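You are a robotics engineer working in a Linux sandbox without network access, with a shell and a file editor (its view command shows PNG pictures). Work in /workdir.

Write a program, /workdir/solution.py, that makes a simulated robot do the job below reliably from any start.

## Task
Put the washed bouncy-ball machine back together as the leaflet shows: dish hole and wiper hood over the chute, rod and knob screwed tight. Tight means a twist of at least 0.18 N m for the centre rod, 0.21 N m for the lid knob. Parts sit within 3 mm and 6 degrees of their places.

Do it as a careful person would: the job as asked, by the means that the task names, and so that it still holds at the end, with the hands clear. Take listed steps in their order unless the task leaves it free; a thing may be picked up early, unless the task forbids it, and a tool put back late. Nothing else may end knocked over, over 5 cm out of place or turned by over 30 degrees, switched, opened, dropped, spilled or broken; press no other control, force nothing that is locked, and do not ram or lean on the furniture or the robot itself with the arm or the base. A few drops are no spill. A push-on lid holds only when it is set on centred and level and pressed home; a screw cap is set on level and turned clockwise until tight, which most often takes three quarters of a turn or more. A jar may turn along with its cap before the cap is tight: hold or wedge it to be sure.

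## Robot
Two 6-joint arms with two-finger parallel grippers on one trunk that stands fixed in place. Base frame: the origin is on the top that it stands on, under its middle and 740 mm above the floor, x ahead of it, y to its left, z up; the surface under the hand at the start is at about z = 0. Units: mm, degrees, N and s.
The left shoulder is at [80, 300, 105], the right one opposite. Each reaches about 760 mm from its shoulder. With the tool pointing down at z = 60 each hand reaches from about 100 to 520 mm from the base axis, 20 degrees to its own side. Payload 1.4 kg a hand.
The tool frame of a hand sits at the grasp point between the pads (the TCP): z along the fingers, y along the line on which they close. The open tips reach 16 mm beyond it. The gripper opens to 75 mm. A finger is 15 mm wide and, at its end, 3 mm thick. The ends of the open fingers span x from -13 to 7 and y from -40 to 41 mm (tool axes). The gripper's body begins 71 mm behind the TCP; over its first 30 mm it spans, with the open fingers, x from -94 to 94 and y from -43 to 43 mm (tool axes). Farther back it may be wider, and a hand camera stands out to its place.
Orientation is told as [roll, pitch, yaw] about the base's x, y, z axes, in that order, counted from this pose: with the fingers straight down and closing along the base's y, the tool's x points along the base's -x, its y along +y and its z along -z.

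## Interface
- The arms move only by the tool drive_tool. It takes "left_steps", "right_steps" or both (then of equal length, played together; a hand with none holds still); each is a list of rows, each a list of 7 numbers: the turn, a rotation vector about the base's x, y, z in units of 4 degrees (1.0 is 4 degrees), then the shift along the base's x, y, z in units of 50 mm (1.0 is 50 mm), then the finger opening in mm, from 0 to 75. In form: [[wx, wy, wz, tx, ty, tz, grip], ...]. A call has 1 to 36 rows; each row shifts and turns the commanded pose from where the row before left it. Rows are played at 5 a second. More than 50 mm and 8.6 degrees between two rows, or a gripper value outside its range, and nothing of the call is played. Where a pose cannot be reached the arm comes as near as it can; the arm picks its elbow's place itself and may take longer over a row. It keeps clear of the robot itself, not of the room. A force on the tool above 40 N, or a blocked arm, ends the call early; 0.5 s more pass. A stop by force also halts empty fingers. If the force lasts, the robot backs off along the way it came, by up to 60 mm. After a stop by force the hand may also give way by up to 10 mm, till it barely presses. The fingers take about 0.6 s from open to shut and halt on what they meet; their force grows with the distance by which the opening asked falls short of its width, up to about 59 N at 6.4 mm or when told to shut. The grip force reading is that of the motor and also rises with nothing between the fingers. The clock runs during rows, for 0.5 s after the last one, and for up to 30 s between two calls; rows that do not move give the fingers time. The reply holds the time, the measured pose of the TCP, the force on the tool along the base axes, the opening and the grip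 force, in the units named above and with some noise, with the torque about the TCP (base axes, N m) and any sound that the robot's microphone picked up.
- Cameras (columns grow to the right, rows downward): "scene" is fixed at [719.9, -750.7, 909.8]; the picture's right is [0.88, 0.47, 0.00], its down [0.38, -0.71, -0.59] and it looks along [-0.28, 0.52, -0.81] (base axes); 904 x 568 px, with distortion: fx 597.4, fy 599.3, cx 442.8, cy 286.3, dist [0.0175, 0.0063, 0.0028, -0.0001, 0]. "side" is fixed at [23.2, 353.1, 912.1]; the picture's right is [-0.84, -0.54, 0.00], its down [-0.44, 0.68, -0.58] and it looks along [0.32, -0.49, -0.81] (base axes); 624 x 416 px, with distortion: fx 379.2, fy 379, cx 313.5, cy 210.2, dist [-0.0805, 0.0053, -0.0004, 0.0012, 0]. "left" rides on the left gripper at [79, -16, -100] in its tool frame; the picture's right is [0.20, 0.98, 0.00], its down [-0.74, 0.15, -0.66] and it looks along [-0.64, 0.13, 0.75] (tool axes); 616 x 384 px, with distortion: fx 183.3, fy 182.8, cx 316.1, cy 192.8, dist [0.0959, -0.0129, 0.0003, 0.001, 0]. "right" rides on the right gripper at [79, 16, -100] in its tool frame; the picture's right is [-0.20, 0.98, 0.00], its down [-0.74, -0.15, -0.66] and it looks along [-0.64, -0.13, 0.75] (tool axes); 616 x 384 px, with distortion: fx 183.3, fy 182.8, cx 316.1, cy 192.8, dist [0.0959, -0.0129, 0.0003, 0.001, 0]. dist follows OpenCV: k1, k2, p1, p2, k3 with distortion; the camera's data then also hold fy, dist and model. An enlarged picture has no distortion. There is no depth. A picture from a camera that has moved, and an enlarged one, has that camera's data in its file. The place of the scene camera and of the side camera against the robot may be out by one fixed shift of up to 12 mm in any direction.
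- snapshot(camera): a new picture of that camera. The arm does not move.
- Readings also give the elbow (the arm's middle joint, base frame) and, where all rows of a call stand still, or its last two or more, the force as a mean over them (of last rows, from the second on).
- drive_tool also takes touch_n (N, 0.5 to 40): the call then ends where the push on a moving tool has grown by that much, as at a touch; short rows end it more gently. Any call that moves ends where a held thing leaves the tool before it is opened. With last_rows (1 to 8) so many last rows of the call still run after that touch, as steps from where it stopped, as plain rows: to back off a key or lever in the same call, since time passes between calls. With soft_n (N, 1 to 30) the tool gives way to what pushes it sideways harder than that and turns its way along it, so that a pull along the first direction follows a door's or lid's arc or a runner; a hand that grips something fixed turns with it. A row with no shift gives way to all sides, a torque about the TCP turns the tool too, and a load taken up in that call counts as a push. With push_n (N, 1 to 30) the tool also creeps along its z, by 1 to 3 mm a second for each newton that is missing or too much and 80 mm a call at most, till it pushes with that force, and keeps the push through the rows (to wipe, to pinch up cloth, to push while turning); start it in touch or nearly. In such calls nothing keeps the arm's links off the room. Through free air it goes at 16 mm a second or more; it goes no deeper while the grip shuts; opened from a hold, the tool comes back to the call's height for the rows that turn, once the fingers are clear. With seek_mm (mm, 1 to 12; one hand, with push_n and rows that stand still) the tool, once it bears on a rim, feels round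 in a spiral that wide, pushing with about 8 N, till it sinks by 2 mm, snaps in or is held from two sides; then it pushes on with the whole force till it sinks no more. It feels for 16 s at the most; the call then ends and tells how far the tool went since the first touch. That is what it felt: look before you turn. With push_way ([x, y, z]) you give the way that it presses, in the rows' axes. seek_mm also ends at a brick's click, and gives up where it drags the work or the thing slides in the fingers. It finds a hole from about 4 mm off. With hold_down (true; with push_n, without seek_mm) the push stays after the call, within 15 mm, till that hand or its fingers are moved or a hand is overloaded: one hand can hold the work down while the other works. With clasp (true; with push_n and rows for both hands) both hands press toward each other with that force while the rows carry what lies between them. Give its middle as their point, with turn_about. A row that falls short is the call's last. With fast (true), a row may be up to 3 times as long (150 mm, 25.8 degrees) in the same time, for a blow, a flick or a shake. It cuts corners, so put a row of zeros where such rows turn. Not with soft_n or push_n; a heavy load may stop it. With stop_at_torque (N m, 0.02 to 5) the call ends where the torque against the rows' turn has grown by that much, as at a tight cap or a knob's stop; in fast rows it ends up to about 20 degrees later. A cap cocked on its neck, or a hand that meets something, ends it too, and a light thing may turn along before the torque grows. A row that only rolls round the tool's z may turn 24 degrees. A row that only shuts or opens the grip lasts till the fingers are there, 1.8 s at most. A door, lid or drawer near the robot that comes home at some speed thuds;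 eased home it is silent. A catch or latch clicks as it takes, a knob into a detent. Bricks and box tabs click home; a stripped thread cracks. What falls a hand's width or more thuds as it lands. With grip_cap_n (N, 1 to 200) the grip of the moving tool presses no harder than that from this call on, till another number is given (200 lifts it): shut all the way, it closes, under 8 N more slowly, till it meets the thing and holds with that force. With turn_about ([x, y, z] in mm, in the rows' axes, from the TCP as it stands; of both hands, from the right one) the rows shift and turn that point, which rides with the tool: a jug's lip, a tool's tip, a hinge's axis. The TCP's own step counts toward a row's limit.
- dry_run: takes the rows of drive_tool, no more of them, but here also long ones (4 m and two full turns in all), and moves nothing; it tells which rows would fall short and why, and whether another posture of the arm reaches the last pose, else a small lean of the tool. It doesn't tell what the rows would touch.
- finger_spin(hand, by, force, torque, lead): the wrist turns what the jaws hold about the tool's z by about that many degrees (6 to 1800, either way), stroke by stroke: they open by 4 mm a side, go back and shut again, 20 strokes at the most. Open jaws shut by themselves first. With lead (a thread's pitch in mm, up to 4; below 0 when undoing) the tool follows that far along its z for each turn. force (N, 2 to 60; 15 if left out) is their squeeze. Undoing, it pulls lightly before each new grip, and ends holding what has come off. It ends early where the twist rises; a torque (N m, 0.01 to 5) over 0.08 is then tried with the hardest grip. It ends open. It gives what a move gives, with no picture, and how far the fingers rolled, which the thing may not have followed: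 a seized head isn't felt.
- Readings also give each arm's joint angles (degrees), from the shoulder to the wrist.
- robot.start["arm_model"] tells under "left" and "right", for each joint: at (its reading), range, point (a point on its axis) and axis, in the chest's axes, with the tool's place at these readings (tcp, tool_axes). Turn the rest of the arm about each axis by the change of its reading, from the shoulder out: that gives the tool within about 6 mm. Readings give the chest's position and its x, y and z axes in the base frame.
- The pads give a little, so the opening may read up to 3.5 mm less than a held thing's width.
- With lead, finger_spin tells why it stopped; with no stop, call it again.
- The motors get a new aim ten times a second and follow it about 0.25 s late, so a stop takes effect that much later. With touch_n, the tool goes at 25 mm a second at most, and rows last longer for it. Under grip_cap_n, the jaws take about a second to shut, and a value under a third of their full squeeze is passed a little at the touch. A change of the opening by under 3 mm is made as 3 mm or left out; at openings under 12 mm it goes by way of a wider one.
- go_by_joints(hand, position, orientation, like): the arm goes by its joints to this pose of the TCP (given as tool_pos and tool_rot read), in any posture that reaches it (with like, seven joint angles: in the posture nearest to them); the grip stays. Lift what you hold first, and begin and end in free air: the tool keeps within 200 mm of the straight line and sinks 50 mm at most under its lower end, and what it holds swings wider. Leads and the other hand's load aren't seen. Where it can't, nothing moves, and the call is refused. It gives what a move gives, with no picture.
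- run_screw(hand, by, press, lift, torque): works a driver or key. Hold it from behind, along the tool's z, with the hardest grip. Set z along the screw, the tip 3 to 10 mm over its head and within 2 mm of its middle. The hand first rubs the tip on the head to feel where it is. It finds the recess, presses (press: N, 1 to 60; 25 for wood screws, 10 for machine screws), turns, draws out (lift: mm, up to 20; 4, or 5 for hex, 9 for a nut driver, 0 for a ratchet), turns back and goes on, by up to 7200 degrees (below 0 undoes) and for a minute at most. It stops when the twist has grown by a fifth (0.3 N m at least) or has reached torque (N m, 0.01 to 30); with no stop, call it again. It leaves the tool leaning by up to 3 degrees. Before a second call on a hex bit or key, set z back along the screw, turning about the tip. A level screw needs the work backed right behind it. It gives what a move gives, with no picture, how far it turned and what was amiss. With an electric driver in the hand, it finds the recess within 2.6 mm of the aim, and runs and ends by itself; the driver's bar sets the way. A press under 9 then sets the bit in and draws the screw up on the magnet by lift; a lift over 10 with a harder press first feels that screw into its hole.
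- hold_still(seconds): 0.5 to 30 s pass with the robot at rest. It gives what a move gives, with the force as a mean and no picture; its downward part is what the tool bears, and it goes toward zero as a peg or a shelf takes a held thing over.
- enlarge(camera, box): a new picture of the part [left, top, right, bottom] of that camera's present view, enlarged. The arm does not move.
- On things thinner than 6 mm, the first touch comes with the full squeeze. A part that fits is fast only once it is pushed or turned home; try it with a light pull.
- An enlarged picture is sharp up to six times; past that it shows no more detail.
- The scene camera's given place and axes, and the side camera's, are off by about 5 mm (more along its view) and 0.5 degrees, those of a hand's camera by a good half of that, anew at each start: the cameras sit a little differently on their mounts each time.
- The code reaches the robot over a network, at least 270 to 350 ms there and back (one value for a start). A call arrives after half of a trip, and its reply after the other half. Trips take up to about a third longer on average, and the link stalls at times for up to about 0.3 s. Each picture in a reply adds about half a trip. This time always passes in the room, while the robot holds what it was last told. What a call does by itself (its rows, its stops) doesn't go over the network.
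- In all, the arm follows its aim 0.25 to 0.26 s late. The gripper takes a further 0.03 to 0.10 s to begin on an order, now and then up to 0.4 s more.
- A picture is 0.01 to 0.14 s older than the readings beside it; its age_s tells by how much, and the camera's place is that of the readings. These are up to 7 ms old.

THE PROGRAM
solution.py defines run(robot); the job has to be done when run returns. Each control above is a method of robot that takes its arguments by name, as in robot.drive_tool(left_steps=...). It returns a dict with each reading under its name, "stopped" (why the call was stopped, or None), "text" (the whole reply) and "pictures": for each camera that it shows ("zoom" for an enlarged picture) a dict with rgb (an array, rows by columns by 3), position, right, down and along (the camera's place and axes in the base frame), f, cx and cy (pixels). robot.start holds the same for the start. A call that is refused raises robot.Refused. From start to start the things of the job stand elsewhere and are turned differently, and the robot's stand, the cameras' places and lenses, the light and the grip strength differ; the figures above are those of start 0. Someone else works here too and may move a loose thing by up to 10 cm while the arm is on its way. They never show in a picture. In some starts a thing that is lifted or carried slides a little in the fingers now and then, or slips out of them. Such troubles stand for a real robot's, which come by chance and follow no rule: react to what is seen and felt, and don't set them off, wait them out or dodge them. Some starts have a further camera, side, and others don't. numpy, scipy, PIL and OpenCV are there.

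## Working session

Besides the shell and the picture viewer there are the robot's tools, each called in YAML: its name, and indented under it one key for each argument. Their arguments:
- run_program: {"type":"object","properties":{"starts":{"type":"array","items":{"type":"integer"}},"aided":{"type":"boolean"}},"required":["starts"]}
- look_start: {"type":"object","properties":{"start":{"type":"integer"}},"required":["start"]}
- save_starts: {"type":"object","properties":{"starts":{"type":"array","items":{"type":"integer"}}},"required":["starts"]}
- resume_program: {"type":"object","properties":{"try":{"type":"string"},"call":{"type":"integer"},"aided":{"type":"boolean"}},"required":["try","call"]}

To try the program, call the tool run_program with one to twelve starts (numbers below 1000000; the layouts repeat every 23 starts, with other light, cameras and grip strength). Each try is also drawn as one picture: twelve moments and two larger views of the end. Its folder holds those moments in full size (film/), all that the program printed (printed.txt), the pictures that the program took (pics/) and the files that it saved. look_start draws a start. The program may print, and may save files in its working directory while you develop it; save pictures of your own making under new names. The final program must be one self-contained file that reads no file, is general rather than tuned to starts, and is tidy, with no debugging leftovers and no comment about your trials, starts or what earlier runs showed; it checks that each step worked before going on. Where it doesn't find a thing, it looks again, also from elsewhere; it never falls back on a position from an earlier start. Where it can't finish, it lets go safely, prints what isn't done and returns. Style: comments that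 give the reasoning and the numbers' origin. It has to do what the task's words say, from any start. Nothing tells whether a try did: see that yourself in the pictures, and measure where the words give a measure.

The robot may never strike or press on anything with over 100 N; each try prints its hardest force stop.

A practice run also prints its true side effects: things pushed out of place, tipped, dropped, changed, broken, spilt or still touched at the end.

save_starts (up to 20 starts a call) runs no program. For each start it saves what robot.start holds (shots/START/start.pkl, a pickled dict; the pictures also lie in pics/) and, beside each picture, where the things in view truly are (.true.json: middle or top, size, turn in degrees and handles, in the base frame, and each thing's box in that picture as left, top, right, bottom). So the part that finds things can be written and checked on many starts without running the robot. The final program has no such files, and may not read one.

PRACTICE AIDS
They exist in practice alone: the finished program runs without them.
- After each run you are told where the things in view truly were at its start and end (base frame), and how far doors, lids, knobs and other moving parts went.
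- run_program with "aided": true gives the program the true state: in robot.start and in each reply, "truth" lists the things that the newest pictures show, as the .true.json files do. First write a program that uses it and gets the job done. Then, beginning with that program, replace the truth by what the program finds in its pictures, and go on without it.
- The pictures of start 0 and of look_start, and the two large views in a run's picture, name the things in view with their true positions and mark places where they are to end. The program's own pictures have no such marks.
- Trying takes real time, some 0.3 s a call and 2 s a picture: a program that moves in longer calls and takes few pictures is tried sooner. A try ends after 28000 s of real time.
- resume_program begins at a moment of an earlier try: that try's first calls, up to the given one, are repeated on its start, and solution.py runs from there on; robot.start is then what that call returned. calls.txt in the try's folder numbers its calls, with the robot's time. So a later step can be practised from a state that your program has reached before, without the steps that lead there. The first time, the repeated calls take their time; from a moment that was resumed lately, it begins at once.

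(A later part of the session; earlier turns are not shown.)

```bash
cd /workdir; cat src/a_geo.py src/b_kin.py src/c_shape.py src/d_parts.py
```

```text
import contextlib
import copy
import functools

import cv2
import numpy as np
from scipy.linalg import block_diag
from scipy.spatial import ConvexHull
from scipy.spatial.transform import Rotation

UP = np.array([0.0, 0.0, 1.0])


# ---------------------------------------------------------------- poses
# A pose is a 4 x 4 matrix in mm. A twist is [turn (degrees), shift (mm)].

def pose(R=None, p=(0, 0, 0)):
    T = np.eye(4)
    if R is not None:
        T[:3, :3] = R
    T[:3, 3] = p
    return T


def turn(w):
    """Rotation matrix of a rotation vector in degrees."""
    return cv2.Rodrigues(np.radians(np.asarray(w, float)))[0]


def turn_of(R):
    return np.degrees(Rotation.from_matrix(R).as_rotvec())


def flat(x, y, z=0.0, yaw=0.0):
    return pose(turn([0, 0, yaw]), (x, y, z))


def inv(T):
    return pose(T[:3, :3].T, -T[:3, :3].T @ T[:3, 3])


def apply(T, X):
    return np.asarray(X, float) @ T[:3, :3].T + T[:3, 3]


def shifted(T, v):
    return pose(T[:3, :3], T[:3, 3] + v)


def raised(T, dz):
    return shifted(T, UP * dz)


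def twisted(T, d, about=None):
    """T after the twist d (base axes) about a point, by default its own origin."""
    c = T[:3, 3] if about is None else np.asarray(about, float)
    R = turn(d[:3])
    return pose(R @ T[:3, :3], R @ (T[:3, 3] - c) + c + d[3:])


def twist_to(A, B):
    """The twist about A's origin that takes A to B."""
    return np.r_[turn_of(B[:3, :3] @ A[:3, :3].T), B[:3, 3] - A[:3, 3]]


def yaw_of(T):
    return np.degrees(np.arctan2(T[1, 0] - T[0, 1], T[0, 0] + T[1, 1]))


def tilt_of(T):
    return np.degrees(np.arccos(np.clip(T[2, 2], -1, 1)))


def wrap(a, period=360.0):
    return (a + period / 2) % period - period / 2


def norm(v):
    return float(np.linalg.norm(v))


def unit(v):
    return v / np.maximum(np.linalg.norm(v, axis=-1, keepdims=True), 1e-9)


# ---------------------------------------------------------------- arm kinematics
# Link sizes as worked out from robot.start["arm_model"]. The six joints are counted in the
# right arm's sense; the left arm reports its 1st, 5th and 6th joint mirrored.

SIDES = ("left", "right")
BASE = {"left": np.array([60.0, 300.0, 105.0]), "right": np.array([60.0, -300.0, 105.0])}
SHOULDER_OUT, UPPER, FORE, FORE_OFF, WRIST, HAND, TCP_OFF = 20.0, 264.0, 245.0, 60.0, 74.0, 166.3, 44.0
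JOINT_RANGE = {"right": np.array([[-148, -88, 2, -88, -88, -118], [173, 118, 175, 88, 88, 118]], float),
               "left": np.array([[-173, -88, 2, -88, -88, -118], [148, 118, 175, 88, 88, 118]], float)}
SOFT = np.repeat([0.72, 5.73], 3)  # degrees per N m, from the joints' lag against the force readings
TOOL_DOWN = np.diag([-1.0, 1.0, -1.0])


def tool_of(side, reading):
    R = Rotation.from_euler("xyz", reading[side + "_tool_rot"], degrees=True).as_matrix()
    return pose(R @ TOOL_DOWN, reading[side + "_tool_pos"])


def chain(side, q):
    """Frames (7, ..., 4, 4) of the six links, each with its origin on its joint, and of the tool."""
    q = np.radians(np.asarray(q, float))
    steps = ((2, BASE[side]), (1, (SHOULDER_OUT, 0, 0)), (1, (0, 0, UPPER)),
             (1, (-FORE_OFF, 0, FORE)), (0, (0, 0, WRIST)), (2, (0, 0, 0)))
    T, frames = np.eye(4), []
    for k, (axis, place) in enumerate(steps):
        i, j = (axis + 1) % 3, (axis + 2) % 3
        step = np.tile(pose(p=place), q.shape[:-1] + (1, 1))
        step[..., i, i] = step[..., j, j] = np.cos(q[..., k])
        step[..., j, i] = np.sin(q[..., k])
        step[..., i, j] = -step[..., j, i]
        T = T @ step
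        frames.append(T)
    return np.array(frames + [T @ pose(p=(TCP_OFF, 0, HAND))])


def jacobian(side, q):
    """The tool's twist for a degree of each joint."""
    frames = chain(side, q)
    axes = frames[np.arange(6), :3, [2, 1, 1, 1, 0, 2]]
    return np.vstack([axes.T, np.radians(np.cross(axes, frames[6, :3, 3] - frames[:6, :3, 3])).T])


def give(side, q, wrench):
    """Degrees by which the soft joints yield to a torque and force (N m, N) at the TCP."""
    return SOFT * (jacobian(side, q).T @ (wrench * np.repeat([1, np.degrees(1e-3)], 3)))


def gravity(side, q):
    """Rough torque (N m) of the arm's weight on each joint; it only shapes the sag that is learnt."""
    frames = chain(side, q)
    axes = frames[np.arange(6), :3, [2, 1, 1, 1, 0, 2]]
    torque = np.zeros(6)
    for link, at, kg in ((1, (0, 0, 132), 1.4), (2, (-50, 0, 130), 1.0), (3, (-30, 0, 50), 0.45),
                         (4, (0, 0, 10), 0.4), (5, (9, 0, 76), 0.7)):
        moment = np.cross(apply(frames[link], at) - frames[:6, :3, 3], -9.81e-3 * kg * UP)
        torque[:link + 1] += (axes * moment).sum(1)[:link + 1]
    return torque


def solve_joints(side, T, offset=0.0):
    """Joint readings for tool poses (..., 4, 4), elbow up, and the least room to a joint's end."""
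    x, z = T[..., :3, 0], T[..., :3, 2]
    w = T[..., :3, 3] - TCP_OFF * x - HAND * z - BASE[side]
    q1 = np.arctan2(w[..., 1], w[..., 0])
    c, s = np.cos(q1), np.sin(q1)
    ahead, across = (lambda v: c * v[..., 0] + s * v[..., 1]), (lambda v: c * v[..., 1] - s * v[..., 0])
    pitch = np.arctan2(ahead(z), z[..., 2]) % (2 * np.pi)
    q5 = -np.arcsin(np.clip(across(z), -1, 1))
    q6 = np.arctan2(across(x), across(T[..., :3, 1]))
    r = ahead(w) - SHOULDER_OUT - WRIST * np.sin(pitch)
    h = w[..., 2] - WRIST * np.cos(pitch)
    fore = np.hypot(FORE, FORE_OFF)
    cos_bend = (r * r + h * h - UPPER ** 2 - fore ** 2) / (2 * UPPER * fore)
    bend = np.arccos(np.clip(cos_bend, -1, 1))
    q2 = np.arctan2(r, h) - np.arctan2(fore * np.sin(bend), UPPER + fore * np.cos(bend))
    q3 = bend + np.arctan2(FORE_OFF, FORE)
    q = np.degrees(np.stack([q1, q2, q3, pitch - q2 - q3, q5, q6], -1)) - offset
    low, high = JOINT_RANGE[side]
    room = np.minimum(q - low, high - q).min(-1)
    # A nearly straight elbow counts as a joint's end as well.
    room = np.minimum(room, np.degrees(bend) - 18)
    return q, np.where(np.abs(cos_bend) < 1, room, -90.0)


class Linkage:
    """An arm as it truly stands: its base displaced, and each joint off its reading by an offset."""

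    def __init__(self, side, base=np.eye(4), offset=0.0):
        self.side, self.base, self.offset = side, base, offset

    def frames(self, q):
        return self.base @ chain(self.side, q + self.offset)

    def joints(self, T):
        return solve_joints(self.side, inv(self.base) @ T, self.offset)


# ---------------------------------------------------------------- solids and shapes
# A shape is a union of convex hulls and lathed solids. It gives three things: its edges (to
# fit it to pictures), its triangles (to tell what hides what) and distances (to keep clear).

STEP = 1.5  # mm between the samples on an edge


class Hull:
    def __init__(self, corners):
        h = ConvexHull(np.array(corners, float))
        self.tris = h.points[h.simplices]
        self.planes = np.unique(h.equations.round(6), axis=0)
        self.cones, pts, tan = [], [], []
        for i, others in enumerate(h.neighbors):
            for k, j in enumerate(others):
                if i < j and h.equations[i, :3] @ h.equations[j, :3] < 0.999:
                    a, b = np.delete(self.tris[i], k, 0)
                    n = max(1, int(norm(b - a) / STEP))
                    pts.append(a + np.outer((np.arange(n) + 0.5) / n, b - a))
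                    tan.append(np.tile(unit(b - a), (n, 1)))
        self.pts, self.tan = np.vstack(pts), np.vstack(tan)

    def distance(self, X):
        return (X @ self.planes[:, :3].T + self.planes[:, 3]).max(-1)


def ring(r, z, at=(0, 0)):
    """Samples and tangents of a level circle."""
    a = np.linspace(0, 2 * np.pi, max(12, int(2 * np.pi * r / STEP)), endpoint=False)
    c, s = np.cos(a), np.sin(a)
    return np.c_[at[0] + r * c, at[1] + r * s, z + 0 * a], np.c_[-s, c, 0 * a]


class Lathe:
    """A closed outline of (radius, z) corners, turned about the z axis."""

    def __init__(self, outline):
        self.a = np.array(outline, float)
        self.b = np.roll(self.a, -1, 0)
        n = 32 if self.a[:, 0].max() > 25 else 14
        angles = np.linspace(0, 2 * np.pi, n + 1)
        rim = lambda r, z: np.c_[r * np.cos(angles), r * np.sin(angles), z + 0 * angles]
        tris, rings, self.cones = [], [], []
        for before, a, b in zip(np.roll(self.a, 1, 0), self.a, self.b):
            A, B = rim(*a), rim(*b)
            if a[0] > 0:
                tris.append(np.stack([A[:-1], A[1:], B[1:]], 1))
                if unit(a - before) @ unit(b - a) < 0.94:
                    rings.append(ring(*a))
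            if b[0] > 0:
                tris.append(np.stack([A[:-1], B[1:], B[:-1]], 1))
            if a[1] != b[1] and min(a[0], b[0]) > 0:
                self.cones.append((*a, *b))
        self.tris = np.vstack(tris)
        self.pts, self.tan = (np.vstack(part) for part in zip(*rings))

    def distance(self, X):
        p = np.stack([np.hypot(X[..., 0], X[..., 1]), X[..., 2]], -1)[..., None, :] - self.a
        e = self.b - self.a
        t = np.clip((p * e).sum(-1) / (e * e).sum(-1), 0, 1)
        d = np.linalg.norm(p - t[..., None] * e, axis=-1)[..., self.a[:, 0] + self.b[:, 0] > 0].min(-1)
        spans = (p[..., 1] > 0) != (p[..., 1] > e[:, 1])
        outward = p[..., 0] < e[:, 0] * p[..., 1] / np.where(e[:, 1] == 0, 1, e[:, 1])
        return np.where((spans & outward).sum(-1) % 2 == 1, -d, d)


def box(x0, x1, y0, y1, z0, z1):
    return Hull([(x, y, z) for x in (x0, x1) for y in (y0, y1) for z in (z0, z1)])


def prism(axis, outline, a, b):
    """A convex outline (in the two other axes, in their order) drawn out along an axis."""
    return Hull([np.insert(np.array(p, float), "xyz".index(axis), e) for p in outline for e in (a, b)])


class Shape:
    def __init__(self, solids, marks=(), clear=False):
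        """marks: further (samples, tangents) that lie on the surface, such as the rims of holes."""
        self.solids, self.clear = solids, clear
        self.tris = np.vstack([s.tris for s in solids])
        self.cones = [c for s in solids for c in s.cones]
        pts, tan = np.vstack([s.pts for s in solids]), np.vstack([s.tan for s in solids])
        # Where solids meet flush, the material fills half or all of a small circle round the edge.
        u = unit(np.cross(tan, [0.31, 0.57, 0.76]))
        v = np.cross(tan, u)
        angles = np.linspace(0.05, 0.05 + 2 * np.pi, 24, endpoint=False)
        filled = sum(self.distance(pts + 0.05 * (np.cos(a) * u + np.sin(a) * v)) < 0 for a in angles)
        real = (filled != 12) & (filled < 24)
        self.pts = np.vstack([pts[real]] + [m[0] for m in marks])
        self.tan = np.vstack([tan[real]] + [m[1] for m in marks])
        corners = self.tris.reshape(-1, 3)
        self.low, self.high = corners.min(0), corners.max(0)
        self.middle = (self.low + self.high) / 2
        self.radius = np.linalg.norm(corners - self.middle, axis=1).max()
        self.corners = corners[ConvexHull(corners).vertices]

    def distance(self, X):
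        return np.min([s.distance(X) for s in self.solids], 0)

    def edges(self, eye):
        """Edge samples and tangents, with the outlines that round faces show to this eye."""
        pts, tan = [self.pts], [self.tan]
        far, bearing = np.hypot(eye[0], eye[1]), np.arctan2(eye[1], eye[0])
        for r0, z0, r1, z1 in self.cones:
            reach = (r0 + (r1 - r0) * (eye[2] - z0) / (z1 - z0)) / max(far, 1e-6)
            n = int(np.hypot(r1 - r0, z1 - z0) / STEP)
            if abs(reach) < 1 and n > 0:
                for a in (bearing - np.arccos(reach), bearing + np.arccos(reach)):
                    A, B = (np.array([r * np.cos(a), r * np.sin(a), z]) for r, z in ((r0, z0), (r1, z1)))
                    pts.append(A + np.outer((np.arange(n) + 0.5) / n, B - A))
                    tan.append(np.tile(unit(B - A), (n, 1)))
        return np.vstack(pts), np.vstack(tan)


def hidden(X, eye, tris, slack=1.2):
    """Which points lie more than slack mm behind one of the triangles, seen from eye."""
    out = np.zeros(len(X), bool)
    if len(X) == 0 or len(tris) == 0:
        return out
    V = tris - eye
    det = np.linalg.det(V)
    V, det = V[np.abs(det) > 1], det[np.abs(det) > 1]
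    # A ray meets a triangle where it is a mix of the rays to the corners with no negative share.
    rows = [(np.cross(V[:, (k + 1) % 3], V[:, (k + 2) % 3]) / det[:, None]).T.astype(np.float32) for k in range(3)]
    D = X - eye
    D = (D - slack * unit(D)).astype(np.float32)
    for i in range(0, len(X), 256):
        a, b, c = (D[i:i + 256] @ m for m in rows)
        out[i:i + 256] = ((np.minimum(np.minimum(a, b), c) > 0) & (a + b + c > 1)).any(1)
    return out


def behind_balls(X, eye, balls):
    """Which points lie behind one of the balls (x, y, z, radius), seen from eye."""
    C, far = balls[:, :3] - eye, np.linalg.norm(X - eye, axis=1)
    along = unit(X - eye) @ C.T
    return (((C * C).sum(1) - along ** 2 < balls[:, 3] ** 2) & (along > 0) & (along < far[:, None])).any(1)


# ---------------------------------------------------------------- the machine's parts
# Sizes in mm, measured by fitting these outlines to enlarged pictures. Every part has its
# origin on the post's axis or in its own middle, level with its underside, and its front at -y.

def both(make):
    return [make(1), make(-1)]


def make_foot():
    # The plate's edges are rounded, so they show 0.6 mm inside its 140 x 156 x 12.
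    solids = [box(-69.4, 69.4, -85.4, 69.4, 0.6, 11.4)]
    for sx in (1, -1):  # four tapered pegs, which go inside the body's corners
        solids += both(lambda sy: Hull([(sx * x, sy * y, z) for z, ends in (
            (12, (40.1, 52.1)), (18, (40.1, 52.1)), (24, (42.6, 49.6))) for x in ends for y in ends]))
    fence = lambda at, out, top: [(at, 12), (at + 3 * out, 12), (at + 3 * out, top), (at + 2.1 * out, top)]
    solids += both(lambda s: prism("y", fence(28.6 * s, s, 19), 11.4, 46.6))  # the cup's frame
    solids += both(lambda s: prism("x", fence(29 + 14.6 * s, s, 19), -31.6, 31.6))
    solids += both(lambda s: prism("y", fence(19.6 * s, s, 19), -48, -16))  # the chute's rails and stops
    solids += both(lambda s: prism("x", fence(-44.6 + 32.5 * s, s, 19), -16, 16))
    return Shape(solids + make_post().solids)


def make_post():
    square = ((4.5, 141.5), (4.5, 149.4), (3.4, 153))
    return Shape([Lathe([(0, 12), (7, 12), (7, 139.8), (6.3, 141.5), (0, 141.5)]),
                  Hull([(x * w, y * w, z) for x in (1, -1) for y in (1, -1) for w, z in square]),
                  Lathe([(0, 153), (3, 153), (3, 163), (1.8, 164), (0, 164)])])


def make_cup():
    return Shape(both(lambda s: box(27.95 * s, 25.15 * s, -13.9, 13.9, 0, 35.8))
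                 + both(lambda s: box(-27.95, 27.95, 13.9 * s, 11.1 * s, 0, 35.8))
                 + [box(-27.95, 27.95, -13.9, 13.9, 0, 3)])


def make_chute():
    cheek = [(-32, 0), (32, 0), (32, 33), (-12.1, 33), (-32, 17.2)]
    return Shape(both(lambda s: prism("x", cheek, 19 * s, 16 * s))
                 + [prism("x", [(-32, 0), (32, 0), (32, 22), (-32, 3.2)], -16, 16), box(-16, 16, -32, -29.5, 0, 16.8)])


def make_body():
    a, b = 56, 52.6
    slot = lambda s: [(a * s, 43.8), (26 * s, 43.8), (26 * s, 95), (28 * s, 100), (a * s, 100)]
    door = lambda s: [(a * s, 43.8), (20.2 * s, 43.8), (20.2 * s, 4), (22.2 * s, 0), (a * s, 0)]
    return Shape(both(lambda s: box(a * s, b * s, -a, a, 0, 100))
                 + [box(-a, a, b, a, 0, 100), box(-30, 30, -a, -b, 36, 43.8)]
                 + both(lambda s: prism("y", slot(s), -a, -b)) + both(lambda s: prism("y", door(s), -a, -b)))


def make_mechanism():
    back = [(5.3, 0), (7.5, 0), (7.5, 53.9), (3.4, 53.9), (3.4, 5)]
    return Shape([box(-31, 31, -4.6, -1.1, 0, 53.9), box(-25.4, 25.4, -1.1, 3.4, 0.5, 53.9), prism("x", back, -31, 31),
                  box(-19.2, 19.2, -18.7, -13.8, 23, 30.6), box(-13.7, 13.7, -4.66, -4.6, 45.8, 49.6)]
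                 + both(lambda s: box(16.1 * s, 24.9 * s, 7.5, 20, 0, 43.5)))


def make_dish():
    wall = [(52.4, 10.8), (61.5, 10.8), (61.5, 38), (59.2, 38), (58.5, 33), (58.5, 23.5), (52.4, 23.5)]
    return Shape([box(-62, 62, -62, 62, 7.3, 10.8), box(-51, 51, -51, 51, 0, 7.3), Lathe(wall)],
                 [ring(7.5, 10.8), ring(14.4, 10.8, (0, -33))])


def make_wheel():
    return Shape([Lathe([(7.4, 0), (51.3, 0), (51.3, 12.1), (14, 12.1), (14, 23.8), (7.4, 23.8)])],
                 [ring(14.3, 12.1, at) for at in ((33, 0), (0, 33), (-33, 0))])


def make_wiper():
    hood = [(x * s, y) for s in (1, -1) for x, y in ((13, -13), (22, -20), (22, -44.2), (11.8, -49.2))]
    return Shape(both(lambda s: box(13 * s, 4.8 * s, -13, 13, 11, 23)) + both(lambda s: box(-13, 13, 13 * s, 4.8 * s, 11, 23))
                 + [prism("z", hood, 11, 13.8), box(-7.9, 7.9, 13, 40, 11, 13.8), box(-1.9, 1.9, 20, 39, 0, 11)]
                 + both(lambda s: box(18 * s, 22 * s, -43, -21, 0, 11)))


@functools.lru_cache(None)
def make_fingers(width):
    """Both fingers in the tool's frame. Sections: z, front x, back x, inner y, outer y."""
    cuts = ((16, 6.9, -3, -0.37, 2.97), (7, 7.1, -12, 0, 4.5), (-11.4, 7.35, -28.3, 0.71, 7.58),
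            (-36, 7.47, -49.9, 2.4, 17.7), (-71, 7.5, -90, 3, 30))
    corners = lambda cuts, s: [(x, s * (y + width / 2), z) for z, *ends in cuts for x in ends[:2] for y in ends[2:]]
    shape = Shape([Hull(corners(part, s)) for part in (cuts[:3], cuts[2:]) for s in (1, -1)])
    exact = shape.pts[:, 2] > -34  # farther back the outline is only good enough to tell what it hides
    shape.pts, shape.tan = shape.pts[exact], shape.tan[exact]
    return shape


SHAPES = {
    "foot": make_foot(), "cup": make_cup(), "chute": make_chute(), "body": make_body(),
    "mechanism": make_mechanism(), "dish": make_dish(), "wheel": make_wheel(), "wiper": make_wiper(),
    "rod": Shape([Lathe([(0, 0), (13, 0), (13, 16), (4, 19.3), (4, 113), (2.9, 115), (0, 115)])]),
    "globe": Shape([Lathe([(54.1, 0), (56.7, 0), (56.7, 100), (54.1, 100)])], clear=True),
    "lid": Shape([Lathe([(4.5, 0), (61.5, 0), (61.5, 9.5), (18, 19), (18, 30.7), (16.5, 32), (4.5, 32)])]),
    "knob": Shape([Lathe([(0, 0), (9, 0), (9, 5), (15.7, 5), (15.7, 17.3), (14.1, 20), (0, 20)])]),
    # Things to keep clear of. The leaflet is an A3 card that leans back on its base.
    "leaflet": Shape([prism("x", [(-96.5, 2), (-95, 1), (44.5, 264), (43, 265)], -210, 210), box(-210, 210, -95, 96.5, 0, 1.5)]),
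    "jar": Shape([Lathe([(0, 0), (44, 0), (44, 106), (47, 106), (47, 122), (0, 122)])]),
}
WALL = Shape([box(-1500, 1500, 115, 400, 0, 900)])  # in the leaflet's frame: it stands at the back of the table
```

```bash
cd /workdir; cat src/e_view.py src/f_fit.py src/g_room.py
```

```text
# ---------------------------------------------------------------- pictures

class View:
    """An enlarged (so undistorted) picture; told is the camera's pose as the robot reports it."""

    def __init__(self, camera, picture):
        self.camera, self.rgb = camera, picture["rgb"]
        self.f, self.centre = picture["f"], np.array([picture["cx"], picture["cy"]], float)
        axes = np.c_[picture["right"], picture["down"], picture["along"]]
        self.told = pose(Rotation.from_matrix(axes).as_matrix(), picture["position"])
        self.T = self.told
        self.size = np.array(self.rgb.shape[1::-1])
        self.arms, self.fields = np.zeros((0, 4)), {}
        # Edges are measured against the brightness round them; the 25 keeps grain in the dark from counting.
        self.smooth = cv2.GaussianBlur(self.rgb.astype(np.float32) + 25, (0, 0), 0.9)

    def project(self, X):
        x = (np.asarray(X, float) - self.T[:3, 3]) @ self.T[:3, :3]
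        depth = np.maximum(x[..., 2], 1.0)
        return x[..., :2] / depth[..., None] * self.f + self.centre, depth

    def ray(self, uv):
        uv = (np.asarray(uv, float) - self.centre) / self.f
        return np.concatenate([uv, np.ones_like(uv[..., :1])], -1) @ self.T[:3, :3].T

    def on_level(self, uv, z):
        d = self.ray(uv)
        return self.T[:3, 3] + d * ((z - self.T[2, 3]) / np.minimum(d[..., 2:], -1e-3))

    def rates(self, X, normal, about):
        """How many pixels points move along their normals with a twist about a point."""
        uv, depth = self.project(X)
        g = np.c_[normal * self.f, -(normal * (uv - self.centre)).sum(1)] / depth[:, None] @ self.T[:3, :3].T
        return np.c_[np.radians(np.cross(X - about, g)), g]

    def shows(self, uv, border=3):
        return ((uv > border) & (uv < self.size - 1 - border)).all(-1)

    def outline(self, shape, T, others=(), most=600):
        """Visible edge samples of a shape: their points in its frame and their normals in the picture."""
        back = inv(T)
        eye = apply(back, self.T[:3, 3])
        pts, tan = shape.edges(eye)
        if len(pts) > 2 * most:
            pick = np.linspace(0, len(pts) - 1, 2 * most).astype(int)
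            pts, tan = pts[pick], tan[pick]
        uv, depth = self.project(apply(T, pts))
        along = self.project(apply(T, pts + tan))[0] - uv
        # Edges seen nearly end on have no clear direction.
        keep = self.shows(uv) & (depth > 20) & (np.linalg.norm(along, axis=1) * depth > 0.3 * self.f)
        if not shape.clear:
            keep[keep] = ~hidden(pts[keep], eye, shape.tris)
        keep[keep] = ~behind_balls(apply(T, pts[keep]), self.T[:3, 3], self.arms)
        for tris in others:
            keep[keep] = ~hidden(apply(T, pts[keep]), self.T[:3, 3], tris)
        return pts[keep], unit(along[keep])[:, ::-1] * [1, -1]

    def edges_across(self, uv, normal, reach, count=4):
        """The strongest edges on a line across each sample: their offsets (px) and strengths (0 to 1)."""
        s = np.arange(-reach - 2, reach + 3, dtype=np.float32)
        line = (uv[:, None] + s[:, None] * normal[:, None]).astype(np.float32)
        side = (normal[:, None, ::-1] * [1, -1]).astype(np.float32)
        level = sum(cv2.remap(self.smooth, line + k * side, None, cv2.INTER_LINEAR, borderMode=cv2.BORDER_REPLICATE)
                    for k in (-4, -2, 0, 2, 4)) / 5
        d = (level[:, 2:] - level[:, :-2]) / 2
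        # Grain and soft shadows are mostly grey, so a change of hue counts double.
        grey = d.mean(-1, keepdims=True)
        g = np.sqrt(grey[..., 0] ** 2 + 4 * ((d - grey) ** 2).mean(-1))
        a, b, c = g[:, :-2], g[:, 1:-1], g[:, 2:]
        peak = np.where((b > a) & (b >= c), b, 0) / level[:, 2:-2].mean(-1)
        offset = s[2:-2] + 0.5 * (a - c) / np.minimum(a - 2 * b + c, -1e-6)
        best = np.argsort(-peak, axis=1)[:, :count]
        peak = np.take_along_axis(peak, best, 1) ** 3
        return np.where(peak > 0, np.take_along_axis(offset, best, 1), 0), peak / (peak + FAINT ** 3)

    def directions(self, shrink):
        """Edge directions as unit vectors of the doubled angle, in a picture shrunk that many times."""
        if shrink not in self.fields:
            small = np.log(cv2.resize(self.smooth, None, fx=1 / shrink, fy=1 / shrink, interpolation=cv2.INTER_AREA))
            small = 2 * small - small.mean(-1, keepdims=True)
            gx, gy = (cv2.Scharr(small, cv2.CV_32F, i, 1 - i, scale=1 / 32) for i in (1, 0))
            J = np.dstack([(gx * gx - gy * gy).mean(-1), 2 * (gx * gy).mean(-1)])
            power = (gx * gx + gy * gy).mean(-1)
            # Measured against the neighbourhood, a strong edge is no wider than a faint one.
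            self.fields[shrink] = J / (0.5 * power + cv2.GaussianBlur(power, (0, 0), 1.5) + (1.3 * FAINT) ** 2)[..., None]
        return self.fields[shrink]

    def agreement(self, X, normal, blur):
        """How well sets of points (..., n, 3) lie on edges with these normals, give or take blur pixels."""
        shrink = int(np.clip(blur / 2, 1, 4))
        blur = max(blur / shrink, 0.7)
        field = cv2.GaussianBlur(self.directions(shrink), (0, 0), blur) * np.hypot(1, blur)
        uv = ((self.project(X)[0] + 0.5) / shrink - 0.5).astype(np.float32)
        doubled = np.stack([normal[..., 0] ** 2 - normal[..., 1] ** 2, 2 * normal[..., 0] * normal[..., 1]], -1)
        return np.maximum((cv2.remap(field, uv, None, cv2.INTER_LINEAR) * doubled).sum(-1), -0.1).mean(-1)


FAINT = 0.012  # change of log brightness per pixel at which an edge counts half


# ---------------------------------------------------------------- where everything is

def spread(tilt, yaw, xy, z):
    """Covariance of a twist, from standard deviations in degrees and mm."""
    return np.diag(np.square([tilt, tilt, yaw, xy, xy, z]))


def lever(d):
    """Maps a twist about a point to the same motion about that point plus d."""
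    A = np.eye(6)
    A[3:, :3] = np.radians(np.cross(np.eye(3), d)).T
    return A


def axes_of(T):
    return np.kron(np.eye(2), T[:3, :3])


class Sight:
    """One thing in one picture: the model's edge samples and the picture's edges near them."""

    def __init__(self, view, thing):
        self.view, self.thing, self.other = view, thing, view.camera
        self.pts, self.match = np.zeros((0, 3)), 0.0

    def search(self, belief, reach):
        self.pts, self.normal = belief.outline(self.view, self.thing)
        if len(self.pts) < 12:
            self.pts = self.pts[:0]
            return
        self.uv, depth = self.view.project(apply(belief.pose(self.thing), self.pts))
        self.px = self.view.f / np.median(depth)
        self.offsets, self.strength = self.view.edges_across(self.uv, self.normal, int(reach * self.px) + 3)

    def rows(self, belief, width):
        """Weighted misses and their change with a twist of the thing. width: tolerance in mm."""
        if len(self.pts) == 0:
            return np.zeros((0, 6)), np.zeros(0)
        view, T = self.view, belief.pose(self.thing)
        view.T = belief.pose(view.camera)
        X = apply(T, self.pts)
        miss = self.offsets - ((view.project(X)[0] - self.uv) * self.normal).sum(1)[:, None]
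        near = self.strength * np.exp(-0.5 * (miss / max(width * self.px, 0.9)) ** 2)
        total = near.sum(1)
        miss = (near * miss).sum(1) / (total + 1e-9)
        self.match = float(near.max(1).mean())
        J = view.rates(X, self.normal, T[:3, 3])
        # Errors of the model and of the edges run along whole edges, so many samples count as few.
        sigma = np.hypot(max(0.15, 0.4 * width) * self.px, 0.35) * np.sqrt(max(1.0, len(X) / 40))
        scale = np.sqrt(total / (total + 0.15)) / sigma
        return J * scale[:, None], miss * scale


class Tie:
    """A thing lies at T in the frame of another (or of the base), give or take cov (base axes)."""

    def __init__(self, thing, other, T, cov=None, weight=None):
        self.thing, self.other, self.T = thing, other, T
        self.weight = np.linalg.inv(np.linalg.cholesky(cov)) if weight is None else weight

    def rows(self, belief, width):
        return self.weight, self.weight @ twist_to(belief.pose(self.thing), belief.pose(self.other) @ self.T)


PLAY = 0.13  # degrees by which a joint's play shifts it, depending on how it last moved


class Belief:
    """Poses of arms, cameras and things with one joint covariance: an iterated Kalman filter.

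    Each pose hangs on a parent (a hand, the foot, or None for the base). An arm is known by its
    base's pose and its joints' offsets, sag and play, so each picture from a hand teaches it too.
    """

    def __init__(self):
        self.value, self.parent, self.at, self.shapes, self.q = {}, {}, {}, {}, {}
        self.P = np.zeros((0, 0))
        for side in SIDES:
            # Spreads as found by comparing hand pictures of known things with the joint readings.
            self.add(side + " base", pose(p=BASE[side]), spread(1.2, 0.1, 8, 4))
            self.add(side + " offset", np.zeros(6), np.diag(np.square([1.6, 1.6, 1.6, 2, 1.6, 3])))
            self.add(side + " sag", np.zeros(6), np.diag(np.square([0, 0.1, 0.1, 0.4, 0.8, 3])))
            self.add(side + " play", np.zeros(6), np.eye(6) * PLAY ** 2)
            self.parent[side] = side + " base"

    def copy(self):
        twin = copy.copy(self)
        twin.__dict__.update({key: item.copy() for key, item in vars(self).items()})
        return twin

    def add(self, name, value, cov, parent=None):
        """Sets a pose afresh, independent of all else; cov is in the parent's axes."""
        if name not in self.at:
            self.at[name] = slice(len(self.P), len(self.P) + 6)
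            self.P = np.pad(self.P, (0, 6))
        i = self.at[name]
        self.P[i], self.P[:, i] = 0, 0
        self.P[i, i] = cov
        self.value[name], self.parent[name] = value, parent

    def blur(self, name, cov):
        """The thing may have moved by cov (base axes)."""
        R = axes_of(self.pose(self.parent[name]))
        self.P[self.at[name], self.at[name]] += R.T @ cov @ R

    def attach(self, name, parent):
        A = np.eye(len(self.P))
        A[self.at[name]] = axes_of(self.pose(parent)).T @ self.jac(name, parent)
        self.P = A @ self.P @ A.T
        self.value[name], self.parent[name] = self.pose(name, parent), parent

    def read(self, side, q):
        """Takes new joint readings. A joint that has moved forgets where it was in its play."""
        keep, i = np.exp(-np.abs(q - self.q.get(side, q)) / 1.0), self.at[side + " play"]
        self.P[i] *= keep[:, None]
        self.P[:, i] *= keep
        self.P[i, i] += np.diag(1 - keep ** 2) * PLAY ** 2
        self.value[side + " play"] = self.value[side + " play"] * keep
        self.q[side] = q
        self.value[side + " weight"] = gravity(side, q)
        self.refresh()

    def refresh(self):
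        for side, q in self.q.items():
            self.value[side] = pose(p=-BASE[side]) @ chain(side, q + self.linkage(side).offset)[6]

    def linkage(self, side):
        offset, sag, play, weight = (self.value[side + key] for key in (" offset", " sag", " play", " weight"))
        return Linkage(side, self.value[side + " base"] @ pose(p=-BASE[side]), offset + sag * weight + play)

    def pose(self, name, seen_from=None):
        if seen_from is not None:
            return inv(self.pose(seen_from)) @ self.pose(name)
        return np.eye(4) if name is None else self.pose(self.parent[name]) @ self.value[name]

    def jac(self, name, other=None):
        """How a pose twists (base axes) with the unknowns, by itself or against another."""
        J, origin = np.zeros((6, len(self.P))), self.pose(name)[:3, 3]
        for link, sign in ((name, 1), (other, -1)):
            while link is not None:
                part = sign * lever(origin - self.pose(link)[:3, 3]) @ axes_of(self.pose(self.parent[link]))
                if link in SIDES:
                    part = part @ jacobian(link, self.q[link] + self.linkage(link).offset)
                    for key, scale in ((" offset", 1), (" play", 1), (" sag", self.value[link + " weight"])):
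                        J[:, self.at[link + key]] += part * scale
                else:
                    J[:, self.at[link]] += part
                link = self.parent[link]
        return J

    def cov(self, name, other=None):
        J = self.jac(name, other)
        return J @ self.P @ J.T

    def step(self, prior, facts, width=0.0):
        """One Gauss-Newton step toward the best mix of the prior belief and the facts."""
        rows = [fact.rows(self, width) for fact in facts]
        J = np.vstack([self.jac(fact.thing, fact.other) for fact in facts])
        H = block_diag(*[A.T @ A for A, _ in rows])
        x = np.concatenate([twist_to(prior.value[n], self.value[n]) if self.value[n].ndim == 2
                            else self.value[n] - prior.value[n] for n in self.at])
        PJ = prior.P @ J.T
        gain = PJ @ np.linalg.inv(np.eye(len(J)) + H @ J @ PJ)
        x = gain @ (np.concatenate([A.T @ miss for A, miss in rows]) + H @ J @ x)
        for n, i in self.at.items():
            self.value[n] = twisted(prior.value[n], x[i]) if self.value[n].ndim == 2 else prior.value[n] + x[i]
        P = prior.P - gain @ H @ PJ.T
        self.P = (P + P.T) / 2
        self.refresh()

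    def learn(self, *facts):
        self.step(self.copy(), facts)

    def outline(self, view, name, most=500):
        view.T = self.pose(view.camera)
        toward = lambda n: apply(self.pose(n), self.shapes[n].middle) - view.T[:3, 3]
        size = lambda n: np.arcsin(min(1.0, self.shapes[n].radius / norm(toward(n))))
        others = [apply(self.pose(n), shape.tris) for n, shape in self.shapes.items() if n != name and not shape.clear
                  and unit(toward(n)) @ unit(toward(name)) > np.cos(size(n) + size(name))]
        return view.outline(self.shapes[name], self.pose(name), others, most)

    def catch(self, view, group):
        """Searches a picture for things that move as one, as far as they may be off: many poses are
        drawn by chance, and the best are varied while the picture's edges are made sharper."""
        lines = [(self.pose(n), *self.outline(view, n, 150)) for n in group]
        X, normal = np.vstack([apply(T, pts) for T, pts, _ in lines]), np.vstack([n for *_, n in lines])
        if len(X) < 20:
            return None
        X, normal = X[::len(X) // 200 + 1], normal[::len(X) // 200 + 1]
        T = self.pose(group[0])
        px = view.f / np.median(view.project(X)[1])
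        J = view.rates(X, normal, T[:3, 3]) / (px * np.sqrt(len(X)))
        # The doubt is split into independent ways to move, each with the mm by which it shifts the edges.
        root = np.linalg.cholesky(self.cov(group[0], view.camera) + 1e-6 * np.eye(6))
        _, shift, ways = np.linalg.svd(J @ root, full_matrices=False)
        if shift[0] < 0.6:
            return None
        ways = ways @ root.T
        rng = np.random.default_rng(0)
        x = 1.5 * rng.normal(size=(int(np.clip(4 * np.prod(1 + 2.5 * shift), 600, 20000)), 6)) * (shift > 0.3)
        for blur in (2.0, 1.4, 1.0, 0.7, 0.5):
            moves = x @ ways
            points = X + moves[:, None, 3:] + np.cross(np.radians(moves[:, None, :3]), X - T[:3, 3])
            score = view.agreement(points, normal, blur * px)
            x = x[np.argsort(0.006 * score.max() * (x * x).sum(1) - score)[:30]]
            best = x[0]
            x = np.vstack([x, np.repeat(x, 25, 0) + rng.normal(size=(750, 6)) * np.minimum(0.5, 0.4 * blur / shift)])
        return Tie(group[0], view.camera, inv(view.T) @ twisted(T, best @ ways), weight=J / 0.5)

    def fitted(self, views, names):
        """The belief after pulling these things onto the pictures' edges, and the sights that did it."""
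        trial, hints, groups = self.copy(), [], {}
        for name in names:
            groups.setdefault("foot" if self.parent[name] == "foot" else name, []).append(name)
        for view in views:
            for group in groups.values():
                hint = trial.catch(view, group)
                if hint is not None:
                    hints.append(hint)
                    trial.step(self, hints)
        sights = [Sight(view, name) for view in views for name in names]
        for widths in ((1.6, 1.3, 1.0, 0.8), (0.6, 0.45, 0.3, 0.3, 0.25, 0.25)):
            for sight in sights:
                sight.search(trial, 2.5 * widths[0])
            for width in widths:
                trial.step(self, sights, width)
        return trial, sights


# ---------------------------------------------------------------- keeping clear
# The robot is taken as balls (x, y, z, radius), sized from enlarged pictures of it.

def ball_row(a, b, radius, count):
    return np.c_[np.linspace(a, b, count), np.full(count, float(radius))]


def finger_balls():
    """One finger, its gripping face at y = 0. Rows: z, x of the slanted back edge, thickness."""
    rows = ((14, -6, 3.5), (10.5, -9.5, 4), (7, -13, 4.5), (3, -17, 5), (-2, -22, 6), (-7, -27, 7), (-13, -33, 9),
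            (-20, -41, 11), (-29, -51, 15), (-40, -64, 20), (-54, -94, 23))
    return np.vstack([ball_row((7.5 - t / 2, t / 2, z), (back + t / 2, t / 2, z), 0.55 * t,
                               int((7.5 - back - t) / (0.85 * t)) + 2) for z, back, t in rows])


FINGER = finger_balls()
LINK_BALLS = {
    1: ball_row((0, 0, 0), (0, 0, 264), 43, 9),
    2: np.vstack([ball_row((-10, 0, 10), (-50, 0, 50), 50, 2), ball_row((-60, 0, 90), (-60, 0, 245), 38, 5)]),
    3: np.array([[-35.0, 0, 30, 38], [-65, 0, 74, 44]]),
    4: ball_row((0, 0, -5), (0, 0, 20), 35, 2),
}
CAMERA_Y = {"left": -17.0, "right": 17.0}


def hand_balls(side, width):
    palm = [ball_row((-80, y, -74), (-13, y, -74), 14, 5) for y in (-30, -10, 10, 30)]
    y = CAMERA_Y[side]
    bulk = np.vstack(palm + [ball_row((-44, 0, -98), (-44, 0, -130), 31, 3), [[-82, 0, -95, 19]],
                             ball_row((-8, 0.3 * y, -120), (70, y, -113), 6.5, 10), [[86, y, -109, 16]]])
    # Only the fingers are known to the millimetre.
    return np.vstack([(FINGER + [0, width / 2, 0, 0]) * [1, s, 1, 1] for s in (1, -1)] + [bulk + [0, 0, 0, 2]])


def cover(shape, gap=14.0):
    """Small balls all over a shape's surface."""
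    if not hasattr(shape, "balls"):
        grid = np.stack(np.meshgrid(*[np.linspace(a, b, int((b - a) / 4) + 2)
                                      for a, b in zip(shape.low, shape.high)]), -1).reshape(-1, 3)
        pts = np.vstack([shape.pts, grid[np.abs(shape.distance(grid)) < 2]])
        pts = pts[np.unique(np.floor(pts / gap), axis=0, return_index=True)[1]]
        shape.balls = np.c_[pts, np.full(len(pts), 3.0)]
    return shape.balls


def carried(T, balls):
    """Balls moved by poses (..., 4, 4)."""
    centres = balls[:, :3] @ np.swapaxes(T[..., :3, :3], -1, -2) + T[..., None, :3, 3]
    return np.concatenate([centres, np.broadcast_to(balls[:, 3:], centres.shape[:-1] + (1,))], -1)


def gap_to(shape, T, balls, enough=40.0):
    """Least distance from each set of balls (..., n, 4) to a shape; exact only below enough."""
    X = (balls[..., :3] - T[:3, 3]) @ T[:3, :3]
    d = (np.abs(X - shape.middle) - (shape.high - shape.low) / 2).max(-1) - balls[..., 3]
    near = d < enough
    if near.any():
        d[near] = shape.distance(X[near]) - balls[..., 3][near]
    return d.min(-1)


def gap_between(a, b):
    d = np.linalg.norm(a[..., :, None, :3] - b[..., None, :, :3], axis=-1) - a[..., :, None, 3] - b[..., None, :, 3]
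    return d.min((-1, -2))


def wide_hand(side):
    """The hand as the robot's own check against itself takes it, mapped out with dry runs."""
    return np.array([[80, CAMERA_Y[side], -120, 20], [-53, 0, -97, 78]]
                    + [b for s in (1, -1) for b in ([-3, 41 * s, -11, 16], [-10, 32 * s, -68, 36])], float)


def arm_balls(side, frames):
    return np.concatenate([carried(frames[k], b) for k, b in {**LINK_BALLS, 6: wide_hand(side)}.items()], -2)


@functools.lru_cache(None)
def pillar(radius, top):
    return Shape([Lathe([(0, 0), (radius, 0), (radius, top), (0, top)])])


# The camera mast stands on the base's origin and leans back; each arm stands on a short pillar and a plate.
FIXTURES = {"mast": (Shape(pillar(48, 110).solids + [box(-400, 25, -28, 28, 0, 900)]), np.eye(4), 5),
            **{side + " base": (Shape(pillar(48, 140).solids + [box(-36, 36, -100, 100, 0, 65)]), flat(*BASE[side][:2]), 3)
               for side in SIDES}}
TRUNK = np.vstack([ball_row((-21, 0, 0), (-21, 0, 600), 15, 20)] + [ball_row(b * [1, 1, 0], b + 4 * UP, 57, 4) for b in BASE.values()])


class Space:
    """Where one arm may be, given the things in the room, its grip and what it carries."""

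    def __init__(self, linkage, things, width, other=None, load=None):
        """things: {name: (shape, pose, extra distance)}; other: the other arm's balls; load: (shape, pose in hand)."""
        self.side, self.frames, self.things = linkage.side, linkage.frames, {**FIXTURES, **things}
        self.hand, self.other, self.load = hand_balls(self.side, width), other, load
        if load is not None:
            self.hand = np.vstack([self.hand, carried(load[1], cover(load[0]))])

    def gap(self, q, enough=40.0):
        """Least distance to anything, for joint angles (..., 6)."""
        q = np.atleast_2d(q)
        frames = self.frames(q)
        hand = carried(frames[6], self.hand)
        links = {k: carried(frames[k], b) for k, b in LINK_BALLS.items()}
        wrist = np.concatenate([hand, links[3], links[4]], -2)
        whole = np.concatenate([wrist, links[1], links[2]], -2)
        # With the wrist right over the first joint, the arm would whip round.
        d = np.minimum((wrist[..., 2] - wrist[..., 3]).min(-1), ((frames[4] - frames[0])[:, :3, 3] * frames[0][:, :3, 0]).sum(-1) - 45)
        low, high = (whole[..., :3] - whole[..., 3:]).min(-2), (whole[..., :3] + whole[..., 3:]).max(-2)
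        for name, (shape, T, pad) in self.things.items():
            corners = apply(T, shape.corners)
            near = ((low < corners.max(0) + enough + pad) & (high > corners.min(0) - enough - pad)).all(-1)
            if near.any():
                balls = wrist if name == self.side + " base" or name.endswith(" zone") else whole
                d[near] = np.minimum(d[near], gap_to(shape, T, balls[near], enough + pad) - pad)
        wide = carried(frames[6], wide_hand(self.side))
        d = np.minimum(d, np.minimum(gap_between(wide, links[1]), gap_between(wide, TRUNK)) - 3)
        if self.other is not None:
            outer = np.concatenate([hand[:, 2 * len(FINGER)::2], arm_balls(self.side, frames)], -2)
            d = np.minimum(d, gap_between(outer, self.other) - 5)
        return d

    def free_line(self, a, b, margin):
        """Is the straight way in joint angles free? margin(q) is the distance to be kept at q."""
        sweep = np.abs(b - a) @ [9, 9, 7, 4.5, 3.5, 2.5]  # mm that a degree of each joint moves the hand, at most
        q = np.linspace(a, b, int(sweep / 14) + 2)
        for part in (q[2::5], q):
            if len(part) and (self.gap(part) < margin(part)).any():
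                return False
            if self.load is not None and ((self.frames(part)[6] @ self.load[1])[:, 2, 2] < self.upright).any():
                return False
        return True

    def route(self, a, b, rng, keep=25.0):
        """Joint angles of the corners of a free way from a to b, or None."""
        ends = np.array([a, b])
        end_gap, end_at = self.gap(ends), self.frames(ends)[6][:, :3, 3]
        if self.load is not None:
            self.upright = min(0.8, (self.frames(ends)[6] @ self.load[1])[:, 2, 2].min() - 0.05)

        def margin(q):
            # Near either end the way may be as tight as that end is.
            far = np.linalg.norm(self.frames(q)[6][:, None, :3, 3] - end_at, axis=-1)
            return np.minimum(keep, (np.minimum(0.8 * end_gap, end_gap - 1) + 0.12 * far).min(-1))

        if self.free_line(a, b, margin):
            return [a, b]
        # Two trees of free lines, grown from the ends toward samples round the straight way, till they meet.
        length = lambda d: np.abs(d) @ [1, 1, 0.8, 0.5, 0.4, 0.25]
        low, high = JOINT_RANGE[self.side]
        trees = [[[a]], [[b]]]
        for wide in np.repeat([12, 25, 45], 2):
            via = a + rng.uniform(-0.1, 1.1, (150, 1)) * (b - a) + rng.normal(size=(150, 6)) * wide * [0.7, 1, 1, 1, 0.8, 0.8]
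            via = np.clip(via, low + [4, 50, 35, 4, 4, 4], high - 4)
            via = via[self.gap(via) > keep + 5]
            for v in sorted(via, key=lambda v: length(v - a) + length(v - b))[:25]:
                ways = []
                for tree in trees:
                    tries = sorted(tree[1:], key=lambda way: length(way[-1] - v))[:1]
                    way = next((way for way in tree[:1] + tries if self.free_line(way[-1], v, margin)), None)
                    if way is not None:
                        tree.append(way + [v])
                        ways.append(way)
                if len(ways) == 2:
                    return ways[0] + [v] + ways[1][::-1]
        return None
```

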